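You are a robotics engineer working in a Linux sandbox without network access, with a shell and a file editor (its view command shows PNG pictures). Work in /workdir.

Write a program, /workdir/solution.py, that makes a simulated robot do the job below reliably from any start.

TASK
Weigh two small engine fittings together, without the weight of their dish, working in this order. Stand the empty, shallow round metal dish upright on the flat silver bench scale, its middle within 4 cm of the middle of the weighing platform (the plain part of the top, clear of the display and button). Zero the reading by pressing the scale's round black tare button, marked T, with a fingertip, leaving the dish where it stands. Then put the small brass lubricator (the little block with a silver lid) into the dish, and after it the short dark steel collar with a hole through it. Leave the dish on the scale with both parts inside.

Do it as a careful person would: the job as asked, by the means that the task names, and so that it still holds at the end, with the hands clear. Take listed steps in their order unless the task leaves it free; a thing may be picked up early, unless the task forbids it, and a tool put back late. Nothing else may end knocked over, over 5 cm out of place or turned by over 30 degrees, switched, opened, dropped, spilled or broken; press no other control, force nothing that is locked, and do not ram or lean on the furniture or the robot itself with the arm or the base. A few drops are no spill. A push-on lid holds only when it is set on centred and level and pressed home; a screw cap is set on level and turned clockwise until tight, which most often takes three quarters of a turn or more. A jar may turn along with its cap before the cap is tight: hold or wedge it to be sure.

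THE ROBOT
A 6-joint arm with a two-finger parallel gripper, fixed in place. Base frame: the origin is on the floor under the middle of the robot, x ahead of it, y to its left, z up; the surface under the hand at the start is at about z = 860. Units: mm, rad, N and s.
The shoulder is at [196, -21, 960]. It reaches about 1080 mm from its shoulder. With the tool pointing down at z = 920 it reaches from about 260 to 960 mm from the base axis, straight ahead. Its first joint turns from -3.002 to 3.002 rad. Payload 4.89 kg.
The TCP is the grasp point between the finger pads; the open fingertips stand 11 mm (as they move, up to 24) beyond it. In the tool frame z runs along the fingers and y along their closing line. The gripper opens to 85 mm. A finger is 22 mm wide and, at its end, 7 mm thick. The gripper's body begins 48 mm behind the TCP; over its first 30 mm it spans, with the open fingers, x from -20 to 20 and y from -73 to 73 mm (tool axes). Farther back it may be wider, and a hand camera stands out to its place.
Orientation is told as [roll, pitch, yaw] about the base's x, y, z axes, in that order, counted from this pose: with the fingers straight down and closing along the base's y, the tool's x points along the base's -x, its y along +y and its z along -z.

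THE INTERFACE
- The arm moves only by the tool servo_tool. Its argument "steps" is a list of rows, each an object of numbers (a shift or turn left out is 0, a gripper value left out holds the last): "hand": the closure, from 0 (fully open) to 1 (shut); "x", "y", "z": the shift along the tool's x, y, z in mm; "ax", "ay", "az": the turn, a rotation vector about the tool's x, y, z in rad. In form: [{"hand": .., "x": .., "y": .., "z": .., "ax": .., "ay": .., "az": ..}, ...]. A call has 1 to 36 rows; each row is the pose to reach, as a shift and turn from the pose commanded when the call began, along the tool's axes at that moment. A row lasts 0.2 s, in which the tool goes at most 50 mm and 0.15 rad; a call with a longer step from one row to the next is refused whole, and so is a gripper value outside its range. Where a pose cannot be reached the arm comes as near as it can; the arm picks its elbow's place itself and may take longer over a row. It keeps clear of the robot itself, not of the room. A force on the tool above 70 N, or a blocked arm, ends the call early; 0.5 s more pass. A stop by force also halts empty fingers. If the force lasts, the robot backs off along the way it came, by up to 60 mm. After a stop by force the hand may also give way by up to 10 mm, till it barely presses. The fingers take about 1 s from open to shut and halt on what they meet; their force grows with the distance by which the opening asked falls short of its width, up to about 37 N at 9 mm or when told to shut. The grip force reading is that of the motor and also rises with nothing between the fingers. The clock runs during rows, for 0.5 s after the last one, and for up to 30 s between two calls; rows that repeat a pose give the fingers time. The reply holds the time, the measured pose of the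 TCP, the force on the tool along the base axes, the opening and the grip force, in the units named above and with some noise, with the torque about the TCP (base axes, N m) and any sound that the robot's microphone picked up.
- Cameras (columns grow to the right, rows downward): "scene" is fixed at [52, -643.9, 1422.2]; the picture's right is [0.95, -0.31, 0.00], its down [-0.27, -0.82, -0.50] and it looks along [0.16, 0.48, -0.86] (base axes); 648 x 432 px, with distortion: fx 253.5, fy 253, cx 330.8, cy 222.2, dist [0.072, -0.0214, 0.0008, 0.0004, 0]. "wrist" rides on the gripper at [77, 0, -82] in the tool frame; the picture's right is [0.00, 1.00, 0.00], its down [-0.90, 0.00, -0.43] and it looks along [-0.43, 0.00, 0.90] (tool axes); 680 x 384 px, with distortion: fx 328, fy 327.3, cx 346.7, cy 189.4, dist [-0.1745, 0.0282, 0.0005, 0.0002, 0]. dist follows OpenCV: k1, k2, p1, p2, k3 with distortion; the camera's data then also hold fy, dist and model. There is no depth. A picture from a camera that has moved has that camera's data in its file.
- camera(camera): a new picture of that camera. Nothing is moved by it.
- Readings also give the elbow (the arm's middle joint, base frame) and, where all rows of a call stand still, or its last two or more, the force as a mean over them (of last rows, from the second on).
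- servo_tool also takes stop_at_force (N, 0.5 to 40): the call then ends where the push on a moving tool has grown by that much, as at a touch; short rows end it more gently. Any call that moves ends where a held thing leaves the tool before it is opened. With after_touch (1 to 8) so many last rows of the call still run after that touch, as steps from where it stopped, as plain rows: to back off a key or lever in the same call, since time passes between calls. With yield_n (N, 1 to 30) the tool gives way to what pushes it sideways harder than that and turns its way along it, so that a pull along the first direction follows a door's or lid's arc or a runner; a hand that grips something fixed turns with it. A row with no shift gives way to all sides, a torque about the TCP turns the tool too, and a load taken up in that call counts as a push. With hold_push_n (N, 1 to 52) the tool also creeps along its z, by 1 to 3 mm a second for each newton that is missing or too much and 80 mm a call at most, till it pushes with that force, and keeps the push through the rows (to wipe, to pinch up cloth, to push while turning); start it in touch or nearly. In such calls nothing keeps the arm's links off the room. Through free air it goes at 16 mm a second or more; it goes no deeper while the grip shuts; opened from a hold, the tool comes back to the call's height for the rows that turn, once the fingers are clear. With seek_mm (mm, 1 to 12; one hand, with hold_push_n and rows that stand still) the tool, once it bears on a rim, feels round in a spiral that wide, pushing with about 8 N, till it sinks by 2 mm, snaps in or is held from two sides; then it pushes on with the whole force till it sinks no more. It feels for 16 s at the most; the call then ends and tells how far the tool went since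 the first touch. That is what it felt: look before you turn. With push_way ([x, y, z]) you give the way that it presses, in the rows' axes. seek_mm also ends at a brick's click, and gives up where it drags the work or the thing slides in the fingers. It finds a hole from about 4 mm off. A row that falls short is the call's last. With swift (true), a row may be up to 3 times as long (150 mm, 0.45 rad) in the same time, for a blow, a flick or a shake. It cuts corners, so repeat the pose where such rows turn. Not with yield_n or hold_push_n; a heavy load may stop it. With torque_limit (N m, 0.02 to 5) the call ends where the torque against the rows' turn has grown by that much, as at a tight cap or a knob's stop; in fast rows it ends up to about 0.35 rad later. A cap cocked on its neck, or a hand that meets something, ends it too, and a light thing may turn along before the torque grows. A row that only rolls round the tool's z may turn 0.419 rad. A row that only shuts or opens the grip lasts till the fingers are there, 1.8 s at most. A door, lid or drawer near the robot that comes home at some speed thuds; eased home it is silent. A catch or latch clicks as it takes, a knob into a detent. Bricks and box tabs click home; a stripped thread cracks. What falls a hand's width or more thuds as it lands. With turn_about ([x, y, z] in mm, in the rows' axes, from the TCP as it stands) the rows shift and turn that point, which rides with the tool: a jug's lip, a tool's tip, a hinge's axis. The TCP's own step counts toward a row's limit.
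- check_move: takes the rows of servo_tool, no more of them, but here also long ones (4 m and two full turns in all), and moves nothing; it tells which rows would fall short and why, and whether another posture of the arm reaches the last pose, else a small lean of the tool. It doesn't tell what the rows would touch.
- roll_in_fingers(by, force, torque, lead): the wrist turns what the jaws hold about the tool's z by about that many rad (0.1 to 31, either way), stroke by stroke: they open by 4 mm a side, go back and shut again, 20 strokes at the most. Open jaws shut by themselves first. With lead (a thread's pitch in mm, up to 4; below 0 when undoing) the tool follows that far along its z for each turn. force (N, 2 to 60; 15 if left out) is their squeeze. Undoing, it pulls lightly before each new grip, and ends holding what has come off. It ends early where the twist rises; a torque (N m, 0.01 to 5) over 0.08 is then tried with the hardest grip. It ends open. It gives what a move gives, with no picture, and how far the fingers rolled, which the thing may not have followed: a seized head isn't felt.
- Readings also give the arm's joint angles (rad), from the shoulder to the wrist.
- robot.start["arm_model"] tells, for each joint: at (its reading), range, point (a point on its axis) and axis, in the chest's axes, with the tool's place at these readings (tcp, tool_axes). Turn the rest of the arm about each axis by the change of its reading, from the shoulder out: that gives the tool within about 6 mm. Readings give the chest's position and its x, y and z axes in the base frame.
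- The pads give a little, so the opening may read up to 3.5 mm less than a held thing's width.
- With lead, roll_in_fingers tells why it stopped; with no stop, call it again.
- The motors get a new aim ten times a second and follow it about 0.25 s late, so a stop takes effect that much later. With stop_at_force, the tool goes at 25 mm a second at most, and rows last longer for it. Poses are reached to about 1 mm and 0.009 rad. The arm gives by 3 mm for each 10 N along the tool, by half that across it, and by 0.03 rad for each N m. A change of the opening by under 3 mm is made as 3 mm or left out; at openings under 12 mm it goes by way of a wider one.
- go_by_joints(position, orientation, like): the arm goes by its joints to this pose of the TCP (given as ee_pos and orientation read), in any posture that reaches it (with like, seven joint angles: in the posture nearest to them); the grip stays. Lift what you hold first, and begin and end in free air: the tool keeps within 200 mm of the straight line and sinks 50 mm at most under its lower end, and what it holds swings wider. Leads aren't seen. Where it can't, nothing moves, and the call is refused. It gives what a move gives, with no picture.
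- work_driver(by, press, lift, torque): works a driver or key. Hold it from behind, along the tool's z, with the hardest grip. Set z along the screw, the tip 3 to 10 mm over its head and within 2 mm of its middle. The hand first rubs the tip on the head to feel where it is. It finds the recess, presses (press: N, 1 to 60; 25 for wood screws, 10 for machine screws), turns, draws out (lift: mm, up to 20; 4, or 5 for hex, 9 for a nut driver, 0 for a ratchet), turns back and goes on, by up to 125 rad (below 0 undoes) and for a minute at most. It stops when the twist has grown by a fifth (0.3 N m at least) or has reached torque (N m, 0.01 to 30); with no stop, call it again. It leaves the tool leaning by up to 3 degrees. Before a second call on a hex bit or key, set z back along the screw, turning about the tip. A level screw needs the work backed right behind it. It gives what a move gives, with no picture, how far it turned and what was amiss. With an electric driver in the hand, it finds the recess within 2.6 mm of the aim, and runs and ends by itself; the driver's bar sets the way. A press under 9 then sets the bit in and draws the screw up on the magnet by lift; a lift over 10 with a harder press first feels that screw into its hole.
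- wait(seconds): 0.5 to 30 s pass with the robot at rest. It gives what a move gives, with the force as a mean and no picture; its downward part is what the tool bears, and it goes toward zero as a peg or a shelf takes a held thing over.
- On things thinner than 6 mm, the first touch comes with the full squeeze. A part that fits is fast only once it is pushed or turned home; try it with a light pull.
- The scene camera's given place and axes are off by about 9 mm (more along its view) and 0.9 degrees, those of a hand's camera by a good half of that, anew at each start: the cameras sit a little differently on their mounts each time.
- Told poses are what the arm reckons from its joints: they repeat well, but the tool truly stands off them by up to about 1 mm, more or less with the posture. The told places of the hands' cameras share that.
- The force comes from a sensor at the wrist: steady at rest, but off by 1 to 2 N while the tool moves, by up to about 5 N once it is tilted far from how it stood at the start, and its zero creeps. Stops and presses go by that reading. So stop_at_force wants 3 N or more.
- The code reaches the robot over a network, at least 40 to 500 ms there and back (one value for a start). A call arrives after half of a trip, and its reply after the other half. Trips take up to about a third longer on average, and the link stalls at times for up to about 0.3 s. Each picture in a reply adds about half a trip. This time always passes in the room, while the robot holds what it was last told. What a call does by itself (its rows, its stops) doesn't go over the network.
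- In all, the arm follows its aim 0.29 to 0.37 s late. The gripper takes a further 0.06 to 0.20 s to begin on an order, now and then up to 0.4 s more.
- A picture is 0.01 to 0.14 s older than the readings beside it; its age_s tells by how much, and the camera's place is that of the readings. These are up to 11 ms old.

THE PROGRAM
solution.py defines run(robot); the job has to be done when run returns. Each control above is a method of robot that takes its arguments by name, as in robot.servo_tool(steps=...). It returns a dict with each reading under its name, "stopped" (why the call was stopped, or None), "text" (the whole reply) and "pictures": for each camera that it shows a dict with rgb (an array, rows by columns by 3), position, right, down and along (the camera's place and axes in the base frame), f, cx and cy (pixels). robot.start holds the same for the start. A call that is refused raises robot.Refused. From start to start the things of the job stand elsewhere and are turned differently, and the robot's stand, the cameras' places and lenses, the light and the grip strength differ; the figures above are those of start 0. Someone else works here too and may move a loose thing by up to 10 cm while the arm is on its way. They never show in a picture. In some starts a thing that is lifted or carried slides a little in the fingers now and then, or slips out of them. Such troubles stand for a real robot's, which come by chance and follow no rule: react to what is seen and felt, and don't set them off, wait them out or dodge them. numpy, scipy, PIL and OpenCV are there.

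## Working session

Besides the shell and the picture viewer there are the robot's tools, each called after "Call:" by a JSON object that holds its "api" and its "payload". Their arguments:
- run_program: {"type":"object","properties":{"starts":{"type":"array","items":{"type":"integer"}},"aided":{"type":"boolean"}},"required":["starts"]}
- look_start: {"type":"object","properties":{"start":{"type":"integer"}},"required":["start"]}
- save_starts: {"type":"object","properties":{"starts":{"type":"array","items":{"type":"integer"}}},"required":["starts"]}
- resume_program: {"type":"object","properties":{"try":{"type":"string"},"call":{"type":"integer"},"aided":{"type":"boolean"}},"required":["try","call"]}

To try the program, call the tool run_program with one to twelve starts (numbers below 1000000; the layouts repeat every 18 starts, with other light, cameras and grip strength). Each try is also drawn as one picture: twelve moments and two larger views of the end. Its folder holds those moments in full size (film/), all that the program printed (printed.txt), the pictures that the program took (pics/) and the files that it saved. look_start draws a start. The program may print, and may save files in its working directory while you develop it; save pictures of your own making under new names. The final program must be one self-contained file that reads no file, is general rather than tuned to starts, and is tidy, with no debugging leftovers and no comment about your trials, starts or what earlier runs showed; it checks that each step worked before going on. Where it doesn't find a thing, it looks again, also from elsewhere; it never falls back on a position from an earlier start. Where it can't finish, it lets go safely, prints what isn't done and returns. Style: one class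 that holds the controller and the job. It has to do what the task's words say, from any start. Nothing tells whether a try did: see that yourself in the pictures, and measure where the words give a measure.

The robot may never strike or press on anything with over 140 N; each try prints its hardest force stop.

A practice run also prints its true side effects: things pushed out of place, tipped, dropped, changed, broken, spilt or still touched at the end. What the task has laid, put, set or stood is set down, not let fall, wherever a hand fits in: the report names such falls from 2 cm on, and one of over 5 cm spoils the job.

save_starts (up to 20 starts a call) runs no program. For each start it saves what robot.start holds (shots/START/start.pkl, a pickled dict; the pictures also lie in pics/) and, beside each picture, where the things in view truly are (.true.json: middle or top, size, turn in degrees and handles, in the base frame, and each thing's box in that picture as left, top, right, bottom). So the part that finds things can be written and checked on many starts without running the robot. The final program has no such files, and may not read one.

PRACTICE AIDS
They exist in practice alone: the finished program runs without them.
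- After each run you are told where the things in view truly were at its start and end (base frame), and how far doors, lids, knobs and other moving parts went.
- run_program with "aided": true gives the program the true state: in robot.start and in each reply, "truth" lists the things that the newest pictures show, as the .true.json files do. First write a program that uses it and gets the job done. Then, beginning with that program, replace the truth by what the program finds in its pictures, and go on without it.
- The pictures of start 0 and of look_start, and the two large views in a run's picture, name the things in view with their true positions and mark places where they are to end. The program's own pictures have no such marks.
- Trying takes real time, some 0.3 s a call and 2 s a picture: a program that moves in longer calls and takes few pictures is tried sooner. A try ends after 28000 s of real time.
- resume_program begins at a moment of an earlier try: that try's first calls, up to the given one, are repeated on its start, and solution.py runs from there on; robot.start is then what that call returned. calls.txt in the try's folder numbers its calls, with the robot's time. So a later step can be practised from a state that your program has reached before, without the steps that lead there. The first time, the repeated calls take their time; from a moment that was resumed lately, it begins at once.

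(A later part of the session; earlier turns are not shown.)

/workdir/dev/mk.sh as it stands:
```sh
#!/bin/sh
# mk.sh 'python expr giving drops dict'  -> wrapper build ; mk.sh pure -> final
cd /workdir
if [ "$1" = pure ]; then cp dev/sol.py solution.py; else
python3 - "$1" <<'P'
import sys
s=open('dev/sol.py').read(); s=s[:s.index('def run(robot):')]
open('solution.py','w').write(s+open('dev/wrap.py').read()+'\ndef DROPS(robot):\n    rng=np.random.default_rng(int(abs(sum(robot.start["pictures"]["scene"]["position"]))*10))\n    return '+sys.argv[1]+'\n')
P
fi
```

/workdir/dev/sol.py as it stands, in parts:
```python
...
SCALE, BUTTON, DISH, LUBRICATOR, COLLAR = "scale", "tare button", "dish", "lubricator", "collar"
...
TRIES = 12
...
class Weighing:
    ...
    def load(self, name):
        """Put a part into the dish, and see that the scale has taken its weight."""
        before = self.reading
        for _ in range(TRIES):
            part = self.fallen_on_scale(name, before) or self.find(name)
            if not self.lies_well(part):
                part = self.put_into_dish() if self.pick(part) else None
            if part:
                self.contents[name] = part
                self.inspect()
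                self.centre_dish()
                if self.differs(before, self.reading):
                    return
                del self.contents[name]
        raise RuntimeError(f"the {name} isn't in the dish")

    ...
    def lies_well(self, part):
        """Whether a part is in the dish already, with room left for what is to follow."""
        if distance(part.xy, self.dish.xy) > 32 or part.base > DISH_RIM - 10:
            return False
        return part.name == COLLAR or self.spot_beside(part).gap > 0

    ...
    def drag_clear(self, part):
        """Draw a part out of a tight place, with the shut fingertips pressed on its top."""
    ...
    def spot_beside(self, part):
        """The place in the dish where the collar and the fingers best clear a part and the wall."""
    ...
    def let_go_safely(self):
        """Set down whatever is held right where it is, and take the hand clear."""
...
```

View /workdir/dev/a.png

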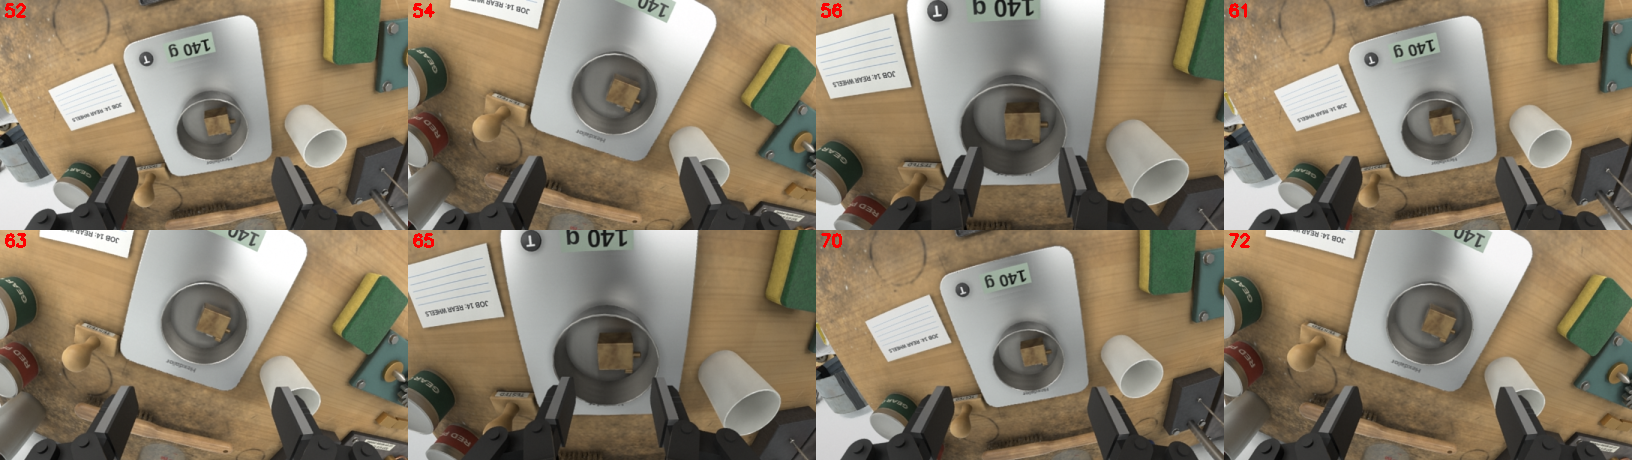

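```bash
cd /workdir/dev; python3 - <<'E'
s=open('sol.py').read()
def rep(a,b):
    global s
    assert s.count(a)==1,(s.count(a),a); s=s.replace(a,b)
rep("return part.name == COLLAR or self.spot_beside(part).gap > 0","return part.name == COLLAR or self.spot_beside(part).gap > -2 or len(self.blocked) > 3")
rep('''        before = self.reading
        for _ in range(TRIES):
''','''        before, self.blocked = self.reading, []
        for _ in range(TRIES):
''')
open('sol.py','w').write(s)
E
./mk.sh pure; sed -n 100,300p sol.py
```

```text
CLOSE_LOOK, SCALE_LOOK, HIGH_LOOK = (TRAVEL, 10), (BENCH + 180, -32), (BENCH + 270, -20)

# Stations for looking over the bench: distance from the base axis, bearing in degrees, height.
SURVEY = [(480, -58, 1150), (480, -35, 1150), (480, -12, 1150),
          (680, -12, 1110), (680, -32, 1110), (680, -52, 1110)]
WIDE_SURVEY = ([(430, angle, 1190) for angle in range(-72, 29, 25)]
               + [(700, angle, 1130) for angle in range(18, -73, -18)])
MAP_CENTRE, MAP_HALF, MAP_CELL = np.array([500.0, -350.0]), 650, 2.5


class Weighing:
    """The controller and the job."""

    def __init__(self, robot):
        self.robot = robot
        self.state = robot.start
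        self.mount = np.zeros(6)    # how the wrist camera sits off its told pose: shift and turn
        self.bare = None            # map of where the bench top is free
        self.clutter = None         # map of the things that have no part in the job
        self.places = {}            # where each thing was last seen or let go
        self.upset = set()          # things that slipped or were pushed, and may have toppled
        self.blocked = []           # headings at which the fingers didn't get round the thing
        self.held = None
        self.scale = self.dish = self.reading = None
        self.contents = {}

    # ------------------------------------------------------------------ the job

    def run(self):
        steps = [("stand the dish on the scale", self.centre_dish),
                 ("zero the reading", self.tare),
                 ("put the lubricator into the dish", lambda: self.load(LUBRICATOR)),
                 ("put the collar into the dish", lambda: self.load(COLLAR))]
        try:
            self.prepare()
            while steps:
                steps[0][1]()
                print("Done:", steps.pop(0)[0])
        except (RuntimeError, self.robot.Refused) as trouble:
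            self.let_go_safely()
            print(f"Not done: {'; '.join(name for name, _ in steps)} ({trouble})")

    def prepare(self):
        """Look over the bench, calibrate the camera on it and note where the things are."""
        views = [self.make_view(self.state["pictures"]["wrist"])] + self.survey(SURVEY)
        if not self.calibrate(views):
            views += self.survey(WIDE_SURVEY)
            if not self.calibrate(views):
                raise RuntimeError("the bench top can't be made out")
        self.update_map(views)
        for name in (SCALE, DISH, LUBRICATOR, COLLAR):
            for xy in self.candidates(name, views, MAP_CENTRE, MAP_HALF)[:1]:
                self.places[name] = xy
        self.inspect()
        self.clutter = 1 - self.free_bench(self.places)

    def inspect(self):
        """Look at the scale: its place, its reading, the dish on it and the parts in that."""
        self.scale = self.find(SCALE)
        view = self.scale.view
        self.reading = self.read_display()
        self.dish = self.recognise(DISH, [view], self.on_scale(PAN_AT), 70, [PLATFORM])
        if self.dish:
            self.places[DISH] = self.dish.xy
            for name, part in self.contents.items():
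                seen = self.recognise(name, [view], self.dish.xy, 32, [DISH_FLOOR])
                self.contents[name] = seen or part
                self.places[name] = self.contents[name].xy

    def centre_dish(self):
        """See to it that the dish stands in the middle of the platform."""
        for _ in range(TRIES):
            if self.dish and distance(self.dish.xy, self.on_scale(PAN_AT)) < CENTRED:
                return
            if self.pick(self.find(DISH)) and self.stand_on_scale():
                self.inspect()
        raise RuntimeError("the dish isn't on the middle of the platform")

    def tare(self):
        for force in (10, 14, 22, 32):
            pressed = self.press_button(force)
            self.inspect()
            self.centre_dish()
            if pressed and self.shows_zero(self.reading):
                return
        raise RuntimeError("the display doesn't show zero")

    def load(self, name):
        """Put a part into the dish, and see that the scale has taken its weight."""
        before, self.blocked = self.reading, []
        for _ in range(TRIES):
            part = self.fallen_on_scale(name, before) or self.find(name)
            if not self.lies_well(part):
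                part = self.put_into_dish() if self.pick(part) else None
            if part:
                self.contents[name] = part
                self.inspect()
                self.centre_dish()
                if self.differs(before, self.reading):
                    return
                del self.contents[name]
        raise RuntimeError(f"the {name} isn't in the dish")

    def fallen_on_scale(self, name, before):
        """A part that was lost near the dish, if the display shows that the scale bears it."""
        if name not in self.upset or distance(self.places[name], self.dish.xy) > 110:
            return None
        self.inspect()
        self.centre_dish()
        if not self.differs(before, self.reading):
            return None

        # Two views tell whether it lies low, or is perched on the rim or on the other part.
        views = [self.scale.view, self.look_at(self.dish.xy, *CLOSE_LOOK, 0.6)]
        part = self.recognise(name, views, self.scale.xy, 135, [PLATFORM + 2, DISH_RIM - 4])
        if not part:
            print(f"The {name} is on the scale but not beside the dish: it lies askew inside")
            shape = DRAWINGS[name][-1]
            part = self.match(shape, views, self.dish.xy, 28, DISH_FLOOR, shape.grain)[0]
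            part.name, part.view = name, views[-1]
        self.places[name] = part.xy
        return part

    def on_scale(self, spot):
        return self.scale.xy + turned(spot, self.scale.yaw)

    def lies_well(self, part):
        """Whether a part is in the dish already, with room left for what is to follow."""
        if distance(part.xy, self.dish.xy) > 32 or part.base > DISH_RIM - 10:
            return False
        return part.name == COLLAR or self.spot_beside(part).gap > -2 or len(self.blocked) > 3

    # ------------------------------------------------------------------ handling

    def pick(self, thing):
        """Take a thing that has just been found, and lift it. False if that didn't work."""
        grasp = min(self.grasps(thing), key=lambda g: g.cost)
        self.move([*grasp.xy, thing.base + 90], grasp.yaw, grasp.lean, opening=grasp.opening)
        view = self.snap()
        if not self.still_there(thing, view, 22, 0.8):
            return False
        rises = np.arange(-2, 23, 2) if thing.drawing.upright else [0]
        thing = self.refine(thing, [thing.view, view], rises, 14)
        grasp = min(self.grasps(thing), key=lambda g: abs(g.yaw - grasp.yaw)
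                    + distance(g.xy, grasp.xy) / 100)
        loose = thing.name != DISH and distance(thing.xy, self.dish.xy) > DISH_WALL
        cramped = loose and thing.name in self.upset and grasp.room < 1
        if cramped or not self.reach_down(thing, grasp):
            if loose:
                self.drag_clear(thing)
            return False
        if thing.drawing.upright and not self.still_there(thing, self.snap(), 6, 0.55):
            return False

        self.grip(0)
        width = self.state["grip_width"]
        if width < 1.5 or abs(width - thing.drawing.width) > (4 if thing.drawing.upright else 12):
            self.grip(grasp.opening)
            self.upset.add(thing.name)
            return False
        self.blocked = []
        offset = turned(thing.xy - self.tcp[:2], -self.yaw)
        if thing.name != DISH:
            offset[1] = 0
        self.held = Record(thing=thing, offset=offset, turn=thing.yaw - self.yaw, width=width,
                           drop=self.tcp[2] - thing.base, lean=grasp.lean, yaw=self.yaw)
        self.move([*self.tcp[:2], max(LOW, thing.base + 20) + self.held.drop], lean=grasp.lean,
                  step=15)
        return self.still_held()

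    def grasps(self, thing):
        """The ways to take a thing; the cheapest has room for the fingers and the camera."""
        ahead, shape = bearing(thing.xy), thing.drawing
        if thing.name == DISH:
            opening = 30
            ways = [(thing.xy + DISH_WALL * unit(yaw + side * np.pi / 2), yaw, -side * DISH_FLARE)
                    for yaw in ahead + np.arange(-6, 7) * np.pi / 12 for side in (1, -1)]
        else:
            opening = shape.width + (14 if shape.upright else 22)
            pitch = np.pi / (2 if not shape.upright else 1 if shape.period else 12)
            ways = [(thing.xy, ahead + wrapped(yaw - ahead), 0.0)
                    for yaw in thing.yaw + np.arange(0, 2 * np.pi, pitch)]
        room = self.room_around(thing)
        finger = box(-11, 11, opening / 2, opening / 2 + 14)
        options = []
        for xy, yaw, lean in ways:
            twist = abs(yaw - ahead)
            fingers = self.on_map(room, xy + turned(np.vstack([finger, -finger]), yaw)).min()
            camera = self.on_map(room, xy + turned([(-80, 0)], yaw)).min()
            failures = sum(abs(np.sin(yaw - heading)) < 0.3 for heading in self.blocked)
            cost = (2 * twist + 100 * (twist > 2.4) + max(distance(xy, 0) - REACH[1] + 40, 0)
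                    + 20 * (fingers < 1) - min(fingers, 14) + 25 * failures
                    + 0.1 * max(50 - camera, 0) * (1 - np.cos(twist)))
            options.append(Record(xy=xy, yaw=yaw, lean=lean, opening=opening, room=fingers,
                                  cost=cost))
        return options

    def reach_down(self, thing, grasp):
        """Lower the open fingers round a thing. False if they met something on the way."""
        depth = 15 if thing.name == DISH else 6 if thing.drawing.upright else 4
        height = thing.base + depth + self.tip_reach(thing.drawing.width)
```

```bash
cd /workdir/dev; python3 - <<'E'
s=open('sol.py').read()
def rep(a,b):
    global s
    assert s.count(a)==1,(s.count(a),a); s=s.replace(a,b)
rep('''            if loose:
                self.drag_clear(thing)
''','''            if cramped or loose and len(self.blocked) > 1:
                self.drag_clear(thing)
''')
rep('''        except (RuntimeError, self.robot.Refused) as trouble:
            self.let_go_safely()''','''        except Exception as trouble:
            self.let_go_safely()''')
open('sol.py','w').write(s)
E
./mk.sh pure; cmp sol.py ../solution.py; python3 -c "import sol"; md5sum ../solution.py
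```

```text
f0205d222f16ae92e63af44b19c3e42b  ../solution.py
```

Call:
{"api": "run_program", "payload": {"starts": [1008,1009,1010,1011,1012,1013,1014,1015,1016]}}

```text
start 1008: the program ran to its end; ended at 179 s after 74 calls; force stops 0; side effects: none; picture: runs/015_start1008/film.png
truly, at the start (base frame, mm): weighing dish middle [478.0, -156.0, 878.0], turned 22.0 degrees; bench scale pan top [532.0, -650.0, 878.0], turned -132.0 degrees; bench scale tare button middle [418.0, -621.0, 879.0], slid to -0.0 (shut 0.0, open 2.0); brass lubricator middle [644.0, -186.0, 875.0], turned -105.0 degrees; dark spacer collar middle [596.0, -209.0, 871.0], turned -31.0 degrees; ink pad middle [362.0, -483.0, 868.0], turned -132.0 degrees; sponge middle [603.0, -432.0, 876.0]; mesh rig crank middle [784.0, -314.0, 900.0], turned to 0.0 degrees (shut 0.0, open 360.0)
truly, at the end (base frame, mm): weighing dish middle [532.0, -650.0, 896.0], turned -10.0 degrees; bench scale pan top [532.0, -650.0, 878.0], turned -132.0 degrees; bench scale tare button middle [418.0, -621.0, 879.0], slid to -0.0 (shut 0.0, open 2.0); brass lubricator middle [549.0, -638.0, 897.0], turned -51.0 degrees; dark spacer collar middle [516.0, -660.0, 893.0], turned 19.0 degrees; bench scale middle [518.0, -638.0, 869.0], turned -132.0 degrees; pot of small nuts middle [657.0, -575.0, 898.0], turned -132.0 degrees; rubber stamp middle [512.0, -794.0, 899.0], turned -132.0 degrees; job card middle [367.0, -731.0, 861.0], turned -129.0 degrees; sponge middle [603.0, -432.0, 876.0]; ink pad middle [362.0, -483.0, 868.0], turned -132.0 degrees; wire brush middle [678.0, -790.0, 880.0], turned -128.0 degrees; grease tin lid middle [411.0, -892.0, 913.0], turned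 -112.0 degrees; grease tin middle [411.0, -892.0, 888.0], turned -112.0 degrees; gauge lifting knob middle [854.0, -544.0, 1041.0], slid to -0.0 (shut 0.0, open 24.0); primer tin lid middle [492.0, -965.0, 913.0], turned -112.0 degrees
truly, parts that move: bench scale tare button slides from 0 (shut) to 2 (open) mm: -0 at the start, -0 to 1.3 on the way, -0 at the end; mesh rig crank turns from 0 (shut) to 360 (open) degrees: 0 at the start, 0 to 0 on the way, 0 at the end; vice jaw slides from 0 (shut) to 80 (open) mm: 0 at the start, 0 to 0 on the way, 0 at the end; vice screw bar turns from 0 (shut) to 200 (open) degrees: 0 at the start, 0 to 0 on the way, 0 at the end; test pump lever turns from 0 (shut) to 40 (open) degrees: -0 at the start, -0 to -0 on the way, -0 at the end; pump ram slides from 0 (shut) to 32 (open) mm: 0 at the start, 0 to 0 on the way, 0 at the end; gauge lifting knob slides from 0 (shut) to 24 (open) mm: -0 at the start, -0 to -0 on the way, -0 at the end; let-off valve turns from 0 (shut) to 90 (open) degrees: 0 at the start, 0 to 0 on the way, 0 at the end
Done: stand the dish on the scale
Done: zero the reading
Done: put the lubricator into the dish
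Done: put the collar into the dish

start 1009: the program ran to its end; ended at 214 s after 85 calls; force stops 0; side effects: none; picture: runs/015_start1009/film.png
truly, at the start (base frame, mm): weighing dish middle [510.0, -167.0, 878.0], turned 52.0 degrees; bench scale pan top [509.0, -661.0, 878.0], turned -132.0 degrees; bench scale tare button middle [395.0, -633.0, 879.0], slid to -0.0 (shut 0.0, open 2.0); brass lubricator middle [638.0, -200.0, 875.0], turned -142.0 degrees; dark spacer collar middle [534.0, -83.0, 871.0], turned -123.0 degrees; ink pad middle [338.0, -495.0, 868.0], turned -132.0 degrees; vice jaw middle [65.0, -545.0, 930.0], slid to 0.0 (shut 0.0, open 80.0); sponge middle [580.0, -442.0, 876.0]; bench scale middle [496.0, -649.0, 869.0], turned -132.0 degrees; job card middle [345.0, -742.0, 861.0], turned -129.0 degrees; pot of small nuts middle [634.0, -585.0, 898.0], turned -132.0 degrees
truly, at the end (base frame, mm): weighing dish middle [510.0, -661.0, 896.0], turned 21.0 degrees; bench scale pan top [509.0, -661.0, 878.0], turned -132.0 degrees; bench scale tare button middle [395.0, -633.0, 879.0], slid to -0.0 (shut 0.0, open 2.0); brass lubricator middle [524.0, -651.0, 897.0], turned -52.0 degrees; dark spacer collar middle [494.0, -672.0, 893.0], turned -72.0 degrees; bench scale middle [496.0, -649.0, 869.0], turned -132.0 degrees; pot of small nuts middle [634.0, -585.0, 898.0], turned -132.0 degrees; rubber stamp middle [491.0, -805.0, 899.0], turned -132.0 degrees; job card middle [345.0, -742.0, 861.0], turned -129.0 degrees; sponge middle [580.0, -442.0, 876.0]; ink pad middle [338.0, -495.0, 868.0], turned -132.0 degrees; wire brush middle [657.0, -799.0, 880.0], turned -128.0 degrees; grease tin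 lid middle [390.0, -903.0, 913.0], turned -112.0 degrees; grease tin middle [390.0, -903.0, 888.0], turned -112.0 degrees; gauge lifting knob middle [831.0, -553.0, 1041.0], slid to -0.0 (shut 0.0, open 24.0); primer tin lid middle [472.0, -976.0, 913.0], turned -112.0 degrees
truly, parts that move: bench scale tare button slides from 0 (shut) to 2 (open) mm: -0 at the start, -0 to 1.2 on the way, -0 at the end; vice jaw slides from 0 (shut) to 80 (open) mm: 0 at the start, 0 to 0 on the way, 0 at the end; vice screw bar turns from 0 (shut) to 200 (open) degrees: 0 at the start, 0 to 0 on the way, 0 at the end; mesh rig crank turns from 0 (shut) to 360 (open) degrees: 0 at the start, 0 to 0 on the way, 0 at the end; test pump lever turns from 0 (shut) to 40 (open) degrees: -0 at the start, -0 to -0 on the way, -0 at the end; pump ram slides from 0 (shut) to 32 (open) mm: 0 at the start, 0 to 0 on the way, 0 at the end; gauge lifting knob slides from 0 (shut) to 24 (open) mm: -0 at the start, -0 to -0 on the way, -0 at the end; gauge needle turns from 0 (shut) to 350 (open) degrees: -0 at the start, -0 to -0 on the way, -0 at the end
Done: stand the dish on the scale
Done: zero the reading
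The lubricator slipped out of the fingers
Done: put the lubricator into the dish
Done: put the collar into the dish

start 1010: the program ran to its end; ended at 206 s after 85 calls; force stops 0; side effects: none; picture: runs/015_start1010/film.png
truly, at the start (base frame, mm): weighing dish middle [568.0, -159.0, 878.0], turned -177.0 degrees; bench scale pan top [481.0, -683.0, 878.0], turned -134.0 degrees; brass lubricator middle [395.0, -348.0, 875.0], turned -22.0 degrees; dark spacer collar middle [482.0, -421.0, 871.0], turned -63.0 degrees; mesh rig crank middle [744.0, -355.0, 900.0], turned to 0.0 degrees (shut 0.0, open 360.0); sponge middle [559.0, -467.0, 876.0]
truly, at the end (base frame, mm): weighing dish middle [481.0, -683.0, 896.0], turned 150.0 degrees; bench scale pan top [481.0, -683.0, 878.0], turned -134.0 degrees; bench scale tare button middle [368.0, -650.0, 879.0], slid to -0.0 (shut 0.0, open 2.0); brass lubricator middle [496.0, -674.0, 897.0], turned -55.0 degrees; dark spacer collar middle [464.0, -691.0, 893.0], turned 59.0 degrees; bench scale middle [468.0, -670.0, 869.0], turned -134.0 degrees; pot of small nuts middle [608.0, -611.0, 898.0], turned -134.0 degrees; rubber stamp middle [456.0, -826.0, 899.0], turned -134.0 degrees; job card middle [314.0, -758.0, 861.0], turned -131.0 degrees; sponge middle [559.0, -467.0, 876.0]; ink pad middle [316.0, -510.0, 868.0], turned -134.0 degrees; wire brush middle [623.0, -827.0, 880.0], turned -130.0 degrees; grease tin lid middle [352.0, -920.0, 913.0], turned -114.0 degrees; grease tin middle [352.0, -920.0, 888.0], turned -114.0 degrees; gauge lifting knob middle [806.0, -587.0, 1041.0], slid to -0.0 (shut 0.0, open 24.0); primer tin lid middle [431.0, -996.0, 913.0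], turned -114.0 degrees
truly, parts that move: mesh rig crank turns from 0 (shut) to 360 (open) degrees: 0 at the start, 0 to 0 on the way, 0 at the end; bench scale tare button slides from 0 (shut) to 2 (open) mm: -0 at the start, -0 to 1.6 on the way, -0 at the end; vice jaw slides from 0 (shut) to 80 (open) mm: 0 at the start, 0 to 0 on the way, 0 at the end; vice screw bar turns from 0 (shut) to 200 (open) degrees: 0 at the start, 0 to 0 on the way, 0 at the end; test pump lever turns from 0 (shut) to 40 (open) degrees: -0 at the start, -0 to -0 on the way, -0 at the end; pump ram slides from 0 (shut) to 32 (open) mm: 0 at the start, 0 to 0 on the way, 0 at the end; top tool chest drawer slides from 0 (shut) to 375 (open) mm: 0 at the start, 0 to 0 on the way, 0 at the end; gauge lifting knob slides from 0 (shut) to 24 (open) mm: -0 at the start, -0 to -0 on the way, -0 at the end
Done: stand the dish on the scale
Done: zero the reading
Done: put the lubricator into the dish
The collar slipped out of the fingers
Done: put the collar into the dish

start 1011: the program ran to its end; ended at 200 s after 85 calls; force stops 0; side effects: none; picture: runs/015_start1011/film.png
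truly, at the start (base frame, mm): weighing dish middle [380.0, -304.0, 878.0], turned 42.0 degrees; bench scale pan top [450.0, -699.0, 878.0], turned -138.0 degrees; bench scale tare button middle [340.0, -658.0, 879.0], slid to -0.0 (shut 0.0, open 2.0); brass lubricator middle [537.0, -250.0, 875.0], turned 169.0 degrees; dark spacer collar middle [496.0, -212.0, 871.0], turned -7.0 degrees; sponge middle [544.0, -489.0, 876.0]; mesh rig crank middle [736.0, -390.0, 900.0], turned to 0.0 degrees (shut 0.0, open 360.0); ink pad middle [298.0, -515.0, 868.0], turned -138.0 degrees; pot of small nuts middle [582.0, -636.0, 898.0], turned -138.0 degrees
truly, at the end (base frame, mm): weighing dish middle [451.0, -700.0, 896.0], turned 25.0 degrees; bench scale pan top [450.0, -699.0, 878.0], turned -138.0 degrees; bench scale tare button middle [340.0, -658.0, 879.0], slid to -0.0 (shut 0.0, open 2.0); brass lubricator middle [434.0, -709.0, 897.0], turned 122.0 degrees; dark spacer collar middle [466.0, -691.0, 893.0], turned 117.0 degrees; bench scale middle [438.0, -685.0, 869.0], turned -138.0 degrees; pot of small nuts middle [582.0, -636.0, 898.0], turned -138.0 degrees; rubber stamp middle [416.0, -840.0, 899.0], turned -138.0 degrees; job card middle [278.0, -762.0, 861.0], turned -135.0 degrees; sponge middle [544.0, -489.0, 876.0]; ink pad middle [298.0, -515.0, 868.0], turned -138.0 degrees; wire brush middle [582.0, -852.0, 880.0], turned -134.0 degrees; grease tin lid middle [305.0, -926.0, 913.0], turned -118.0 degrees; grease tin middle [305.0, -926.0, 888.0], turned -118.0 degrees; gauge lifting knob middle [782.0, -626.0, 1041.0], slid to -0.0 (shut 0.0, open 24.0); primer tin lid middle [379.0, -1008.0, 913.0], turned -118.0 degrees
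truly, parts that move: bench scale tare button slides from 0 (shut) to 2 (open) mm: -0 at the start, -0 to 1 on the way, -0 at the end; mesh rig crank turns from 0 (shut) to 360 (open) degrees: 0 at the start, 0 to 0 on the way, 0 at the end; vice jaw slides from 0 (shut) to 80 (open) mm: 0 at the start, 0 to 0 on the way, 0 at the end; vice screw bar turns from 0 (shut) to 200 (open) degrees: 0 at the start, 0 to 0 on the way, 0 at the end; test pump lever turns from 0 (shut) to 40 (open) degrees: -0 at the start, -0 to -0 on the way, -0 at the end; gauge lifting knob slides from 0 (shut) to 24 (open) mm: -0 at the start, -0 to -0 on the way, -0 at the end; let-off valve turns from 0 (shut) to 90 (open) degrees: 0 at the start, 0 to 0 on the way, 0 at the end
Done: stand the dish on the scale
Done: zero the reading
Done: put the lubricator into the dish
The collar slipped out of the fingers
Done: put the collar into the dish

start 1012: the program ran to its end; ended at 204 s after 84 calls; force stops 0; side effects: none; picture: runs/015_start1012/film.png
truly, at the start (base frame, mm): weighing dish middle [484.0, -252.0, 878.0], turned -87.0 degrees; bench scale pan top [368.0, -760.0, 878.0], turned -141.0 degrees; bench scale tare button middle [259.0, -714.0, 879.0], slid to -0.0 (shut 0.0, open 2.0); brass lubricator middle [288.0, -480.0, 875.0], turned -34.0 degrees; dark spacer collar middle [505.0, -426.0, 871.0], turned 154.0 degrees; mesh rig crank middle [668.0, -466.0, 900.0], turned to 0.0 degrees (shut 0.0, open 360.0); sponge middle [471.0, -555.0, 876.0]
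truly, at the end (base frame, mm): weighing dish middle [367.0, -760.0, 896.0], turned -118.0 degrees; bench scale pan top [368.0, -760.0, 878.0], turned -141.0 degrees; bench scale tare button middle [259.0, -714.0, 879.0], slid to -0.0 (shut 0.0, open 2.0); brass lubricator middle [384.0, -752.0, 897.0], turned -64.0 degrees; dark spacer collar middle [348.0, -766.0, 893.0], turned -145.0 degrees; bench scale middle [356.0, -746.0, 869.0], turned -141.0 degrees; pot of small nuts middle [503.0, -704.0, 898.0], turned -141.0 degrees; rubber stamp middle [326.0, -899.0, 899.0], turned -141.0 degrees; job card middle [193.0, -815.0, 861.0], turned -138.0 degrees; sponge middle [471.0, -555.0, 876.0]; ink pad middle [225.0, -569.0, 868.0], turned -141.0 degrees; wire brush middle [491.0, -920.0, 880.0], turned -137.0 degrees; grease tin lid middle [212.0, -980.0, 913.0], turned -121.0 degrees; grease tin middle [212.0, -980.0, 888.0], turned -121.0 degrees; gauge lifting knob middle [702.0, -704.0, 1041.0], slid to -0.0 (shut 0.0, open 24.0); primer tin lid middle [281.0, -1065.0, 913.0], turned -121.0 degrees
truly, parts that move: bench scale tare button slides from 0 (shut) to 2 (open) mm: -0 at the start, -0 to 0.8 on the way, -0 at the end; mesh rig crank turns from 0 (shut) to 360 (open) degrees: 0 at the start, 0 to 0 on the way, 0 at the end; vice jaw slides from 0 (shut) to 80 (open) mm: 0 at the start, 0 to 0 on the way, 0 at the end; vice screw bar turns from 0 (shut) to 200 (open) degrees: 0 at the start, 0 to 0 on the way, 0 at the end; test pump lever turns from 0 (shut) to 40 (open) degrees: -0 at the start, -0 to -0 on the way, -0 at the end; gauge lifting knob slides from 0 (shut) to 24 (open) mm: -0 at the start, -0 to -0 on the way, -0 at the end; pump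 ram slides from 0 (shut) to 32 (open) mm: 0 at the start, 0 to 0 on the way, 0 at the end; let-off valve turns from 0 (shut) to 90 (open) degrees: 0 at the start, 0 to 0 on the way, 0 at the end
Done: stand the dish on the scale
Done: zero the reading
The lubricator slipped out of the fingers
Done: put the lubricator into the dish
Done: put the collar into the dish

start 1013: the program ran to its end; ended at 190 s after 74 calls; force stops 0; side effects: none; picture: runs/015_start1013/film.png
truly, at the start (base frame, mm): weighing dish middle [472.0, -319.0, 878.0], turned -158.0 degrees; bench scale pan top [443.0, -749.0, 878.0], turned -138.0 degrees; bench scale tare button middle [333.0, -708.0, 879.0], slid to -0.0 (shut 0.0, open 2.0); brass lubricator middle [466.0, -472.0, 875.0], turned 120.0 degrees; dark spacer collar middle [639.0, -267.0, 871.0], turned -65.0 degrees; ink pad middle [293.0, -564.0, 868.0], turned -138.0 degrees; sponge middle [539.0, -540.0, 876.0]
truly, at the end (base frame, mm): weighing dish middle [443.0, -748.0, 896.0], turned 177.0 degrees; bench scale pan top [443.0, -749.0, 878.0], turned -138.0 degrees; bench scale tare button middle [333.0, -708.0, 879.0], slid to -0.0 (shut 0.0, open 2.0); brass lubricator middle [425.0, -758.0, 897.0], turned 121.0 degrees; dark spacer collar middle [457.0, -739.0, 893.0], turned 1.0 degrees; bench scale middle [431.0, -736.0, 869.0], turned -138.0 degrees; pot of small nuts middle [576.0, -687.0, 898.0], turned -138.0 degrees; rubber stamp middle [408.0, -890.0, 899.0], turned -138.0 degrees; job card middle [271.0, -811.0, 861.0], turned -135.0 degrees; sponge middle [539.0, -540.0, 876.0]; ink pad middle [293.0, -564.0, 868.0], turned -138.0 degrees; wire brush middle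 [574.0, -903.0, 880.0], turned -134.0 degrees; grease tin lid middle [297.0, -976.0, 913.0], turned -118.0 degrees; grease tin middle [297.0, -976.0, 888.0], turned -118.0 degrees; gauge lifting knob middle [775.0, -679.0, 1041.0], slid to -0.0 (shut 0.0, open 24.0); primer tin lid middle [370.0, -1058.0, 913.0], turned -118.0 degrees
truly, parts that move: bench scale tare button slides from 0 (shut) to 2 (open) mm: -0 at the start, -0 to 1.6 on the way, -0 at the end; vice jaw slides from 0 (shut) to 80 (open) mm: 0 at the start, 0 to 0 on the way, 0 at the end; vice screw bar turns from 0 (shut) to 200 (open) degrees: 0 at the start, 0 to 0 on the way, 0 at the end; mesh rig crank turns from 0 (shut) to 360 (open) degrees: 0 at the start, 0 to 0 on the way, 0 at the end; gauge lifting knob slides from 0 (shut) to 24 (open) mm: -0 at the start, -0 to -0 on the way, -0 at the end; test pump lever turns from 0 (shut) to 40 (open) degrees: -0 at the start, -0 to -0 on the way, -0 at the end; top tool chest drawer slides from 0 (shut) to 375 (open) mm: 0 at the start, 0 to 0 on the way, 0 at the end; second tool chest drawer slides from 0 (shut) to 375 (open) mm: 0 at the start, 0 to 0 on the way, 0 at the end
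Done: stand the dish on the scale
Done: zero the reading
Done: put the lubricator into the dish
Done: put the collar into the dish

start 1014: the program ran to its end; ended at 193 s after 78 calls; force stops 0; side effects: none; picture: runs/015_start1014/film.png
truly, at the start (base frame, mm): weighing dish middle [568.0, -209.0, 878.0], turned -71.0 degrees; bench scale pan top [533.0, -716.0, 878.0], turned -135.0 degrees; bench scale tare button middle [421.0, -680.0, 879.0], slid to -0.0 (shut 0.0, open 2.0); brass lubricator middle [325.0, -391.0, 875.0], turned 101.0 degrees; dark spacer collar middle [714.0, -108.0, 871.0], turned 20.0 degrees; vice screw bar middle [45.0, -519.0, 906.0], turned to 0.0 degrees (shut 0.0, open 200.0); vice jaw middle [97.0, -572.0, 930.0], slid to 0.0 (shut 0.0, open 80.0); ink pad middle [373.0, -539.0, 868.0], turned -135.0 degrees
truly, at the end (base frame, mm): weighing dish middle [533.0, -716.0, 896.0], turned -103.0 degrees; bench scale pan top [533.0, -716.0, 878.0], turned -135.0 degrees; bench scale tare button middle [421.0, -680.0, 879.0], slid to -0.0 (shut 0.0, open 2.0); brass lubricator middle [517.0, -730.0, 897.0], turned 127.0 degrees; dark spacer collar middle [545.0, -705.0, 893.0], turned 65.0 degrees; bench scale middle [521.0, -703.0, 869.0], turned -135.0 degrees; pot of small nuts middle [662.0, -648.0, 898.0], turned -135.0 degrees; rubber stamp middle [505.0, -858.0, 899.0], turned -135.0 degrees; job card middle [364.0, -787.0, 861.0], turned -132.0 degrees; sponge middle [618.0, -502.0, 876.0]; ink pad middle [373.0, -539.0, 868.0], turned -135.0 degrees; wire brush middle [671.0, -863.0, 880.0], turned -131.0 degrees; grease tin lid middle [399.0, -950.0, 913.0], turned -115.0 degrees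; grease tin middle [399.0, -950.0, 888.0], turned -115.0 degrees; gauge lifting knob middle [861.0, -629.0, 1041.0], slid to -0.0 (shut 0.0, open 24.0); primer tin lid middle [476.0, -1028.0, 913.0], turned -115.0 degrees
truly, parts that move: bench scale tare button slides from 0 (shut) to 2 (open) mm: -0 at the start, -0 to 1.2 on the way, -0 at the end; vice screw bar turns from 0 (shut) to 200 (open) degrees: 0 at the start, 0 to 0 on the way, 0 at the end; vice jaw slides from 0 (shut) to 80 (open) mm: 0 at the start, 0 to 0 on the way, 0 at the end; mesh rig crank turns from 0 (shut) to 360 (open) degrees: 0 at the start, 0 to 0 on the way, 0 at the end; gauge lifting knob slides from 0 (shut) to 24 (open) mm: -0 at the start, -0 to -0 on the way, -0 at the end; let-off valve turns from 0 (shut) to 90 (open) degrees: 0 at the start, 0 to 0 on the way, 0 at the end
Done: stand the dish on the scale
Done: zero the reading
Done: put the lubricator into the dish
Done: put the collar into the dish

start 1015: the program ran to its end; ended at 180 s after 74 calls; force stops 0; side effects: none; picture: runs/015_start1015/film.png
truly, at the start (base frame, mm): weighing dish middle [412.0, -259.0, 878.0], turned 153.0 degrees; bench scale pan top [422.0, -719.0, 878.0], turned -141.0 degrees; brass lubricator middle [579.0, -377.0, 875.0], turned -86.0 degrees; dark spacer collar middle [740.0, -295.0, 871.0], turned 138.0 degrees; steel parts tray middle [848.0, -245.0, 871.0], turned -141.0 degrees; mesh rig crank middle [723.0, -425.0, 900.0], turned to 0.0 degrees (shut 0.0, open 360.0); 15 mm spanner middle [973.0, -106.0, 864.0], turned -139.0 degrees
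truly, at the end (base frame, mm): weighing dish middle [423.0, -718.0, 896.0], turned 127.0 degrees; bench scale pan top [422.0, -719.0, 878.0], turned -141.0 degrees; bench scale tare button middle [313.0, -673.0, 879.0], slid to -0.0 (shut 0.0, open 2.0); brass lubricator middle [436.0, -708.0, 897.0], turned -60.0 degrees; dark spacer collar middle [405.0, -727.0, 893.0], turned 153.0 degrees; bench scale middle [410.0, -705.0, 869.0], turned -141.0 degrees; pot of small nuts middle [557.0, -663.0, 898.0], turned -141.0 degrees; rubber stamp middle [380.0, -858.0, 899.0], turned -141.0 degrees; job card middle [247.0, -773.0, 861.0], turned -138.0 degrees; sponge middle [526.0, -514.0, 876.0]; ink pad middle [279.0, -528.0, 868.0], turned -141.0 degrees; wire brush middle [545.0, -879.0, 880.0], turned -137.0 degrees; grease tin lid middle [265.0, -939.0, 913.0], turned -121.0 degrees; grease tin middle [265.0, -939.0, 888.0], turned -121.0 degrees; gauge lifting knob middle [756.0, -663.0, 1041.0], slid to -0.0 (shut 0.0, open 24.0); primer tin lid middle [335.0, -1024.0, 913.0], turned -121.0 degrees
truly, parts that move: mesh rig crank turns from 0 (shut) to 360 (open) degrees: 0 at the start, 0 to 0 on the way, 0 at the end; bench scale tare button slides from 0 (shut) to 2 (open) mm: -0 at the start, -0 to 1.1 on the way, -0 at the end; vice jaw slides from 0 (shut) to 80 (open) mm: 0 at the start, 0 to 0 on the way, 0 at the end; vice screw bar turns from 0 (shut) to 200 (open) degrees: 0 at the start, 0 to 0 on the way, 0 at the end; top tool chest drawer slides from 0 (shut) to 375 (open) mm: 0 at the start, 0 to 0 on the way, 0 at the end; gauge lifting knob slides from 0 (shut) to 24 (open) mm: -0 at the start, -0 to -0 on the way, -0 at the end; test pump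 lever turns from 0 (shut) to 40 (open) degrees: -0 at the start, -0 to -0 on the way, -0 at the end; let-off valve turns from 0 (shut) to 90 (open) degrees: 0 at the start, 0 to 0 on the way, 0 at the end
Done: stand the dish on the scale
Done: zero the reading
Done: put the lubricator into the dish
Done: put the collar into the dish

start 1016: the program ran to its end; ended at 178 s after 74 calls; force stops 0; side effects: none; picture: runs/015_start1016/film.png
truly, at the start (base frame, mm): weighing dish middle [511.0, -338.0, 878.0], turned -83.0 degrees; bench scale pan top [471.0, -747.0, 878.0], turned -138.0 degrees; bench scale tare button middle [360.0, -708.0, 879.0], slid to -0.0 (shut 0.0, open 2.0); brass lubricator middle [406.0, -374.0, 875.0], turned -49.0 degrees; dark spacer collar middle [387.0, -458.0, 871.0], turned -78.0 degrees; vice jaw middle [40.0, -588.0, 930.0], slid to 0.0 (shut 0.0, open 80.0); vice screw bar middle [-10.0, -533.0, 906.0], turned to 0.0 degrees (shut 0.0, open 200.0); ink pad middle [317.0, -565.0, 868.0], turned -138.0 degrees
truly, at the end (base frame, mm): weighing dish middle [472.0, -748.0, 896.0], turned -104.0 degrees; bench scale pan top [471.0, -747.0, 878.0], turned -138.0 degrees; bench scale tare button middle [360.0, -708.0, 879.0], slid to -0.0 (shut 0.0, open 2.0); brass lubricator middle [489.0, -738.0, 897.0], turned -58.0 degrees; dark spacer collar middle [456.0, -756.0, 893.0], turned -8.0 degrees; bench scale middle [459.0, -734.0, 869.0], turned -138.0 degrees; pot of small nuts middle [602.0, -684.0, 898.0], turned -138.0 degrees; rubber stamp middle [438.0, -889.0, 899.0], turned -138.0 degrees; job card middle [299.0, -812.0, 861.0], turned -135.0 degrees; sponge middle [563.0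, -537.0, 876.0]; ink pad middle [317.0, -565.0, 868.0], turned -138.0 degrees; wire brush middle [603.0, -900.0, 880.0], turned -134.0 degrees; grease tin lid middle [327.0, -976.0, 913.0], turned -118.0 degrees; grease tin middle [327.0, -976.0, 888.0], turned -118.0 degrees; gauge lifting knob middle [802.0, -672.0, 1041.0], slid to -0.0 (shut 0.0, open 24.0); primer tin lid middle [402.0, -1057.0, 913.0], turned -118.0 degrees
truly, parts that move: bench scale tare button slides from 0 (shut) to 2 (open) mm: -0 at the start, -0 to 1.3 on the way, -0 at the end; vice jaw slides from 0 (shut) to 80 (open) mm: 0 at the start, 0 to 0 on the way, 0 at the end; vice screw bar turns from 0 (shut) to 200 (open) degrees: 0 at the start, 0 to 0 on the way, 0 at the end; mesh rig crank turns from 0 (shut) to 360 (open) degrees: 0 at the start, 0 to 0 on the way, 0 at the end; gauge lifting knob slides from 0 (shut) to 24 (open) mm: -0 at the start, -0 to -0 on the way, -0 at the end; test pump lever turns from 0 (shut) to 40 (open) degrees: -0 at the start, -0 to -0 on the way, -0 at the end
Done: stand the dish on the scale
Done: zero the reading
Done: put the lubricator into the dish
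Done: put the collar into the dish
```

```bash
cd /workdir && md5sum solution.py dev/sol.py && ls runs | tail -20 && cat dev/mont.py
```

```text
f0205d222f16ae92e63af44b19c3e42b  solution.py
f0205d222f16ae92e63af44b19c3e42b  dev/sol.py
011_start29
012_start22
012_start24
012_start25
012_start26
012_start27
012_start28
013_start24
014_start19
014_start24
014_start28
015_start1008
015_start1009
015_start1010
015_start1011
015_start1012
015_start1013
015_start1014
015_start1015
015_start1016
import cv2,sys,numpy as np
def mont(files,out,cols=3,scale=1.0,labels=None):
    ims=[]
    for i,f in enumerate(files):
        im=cv2.imread(f) if isinstance(f,str) else f.copy()
        if scale!=1: im=cv2.resize(im,None,fx=scale,fy=scale,interpolation=cv2.INTER_CUBIC if scale>1 else cv2.INTER_AREA)
        cv2.putText(im,str(labels[i] if labels else i),(4,16),0,0.55,(0,0,255),2)
        ims.append(im)
    h=max(i.shape[0] for i in ims);w=max(i.shape[1] for i in ims)
    rows=(len(ims)+cols-1)//cols
    M=np.zeros((rows*h,cols*w,3),np.uint8)
    for i,im in enumerate(ims):
        M[i//cols*h:i//cols*h+im.shape[0],i%cols*w:i%cols*w+im.shape[1]]=im
    cv2.imwrite(out,M)
```

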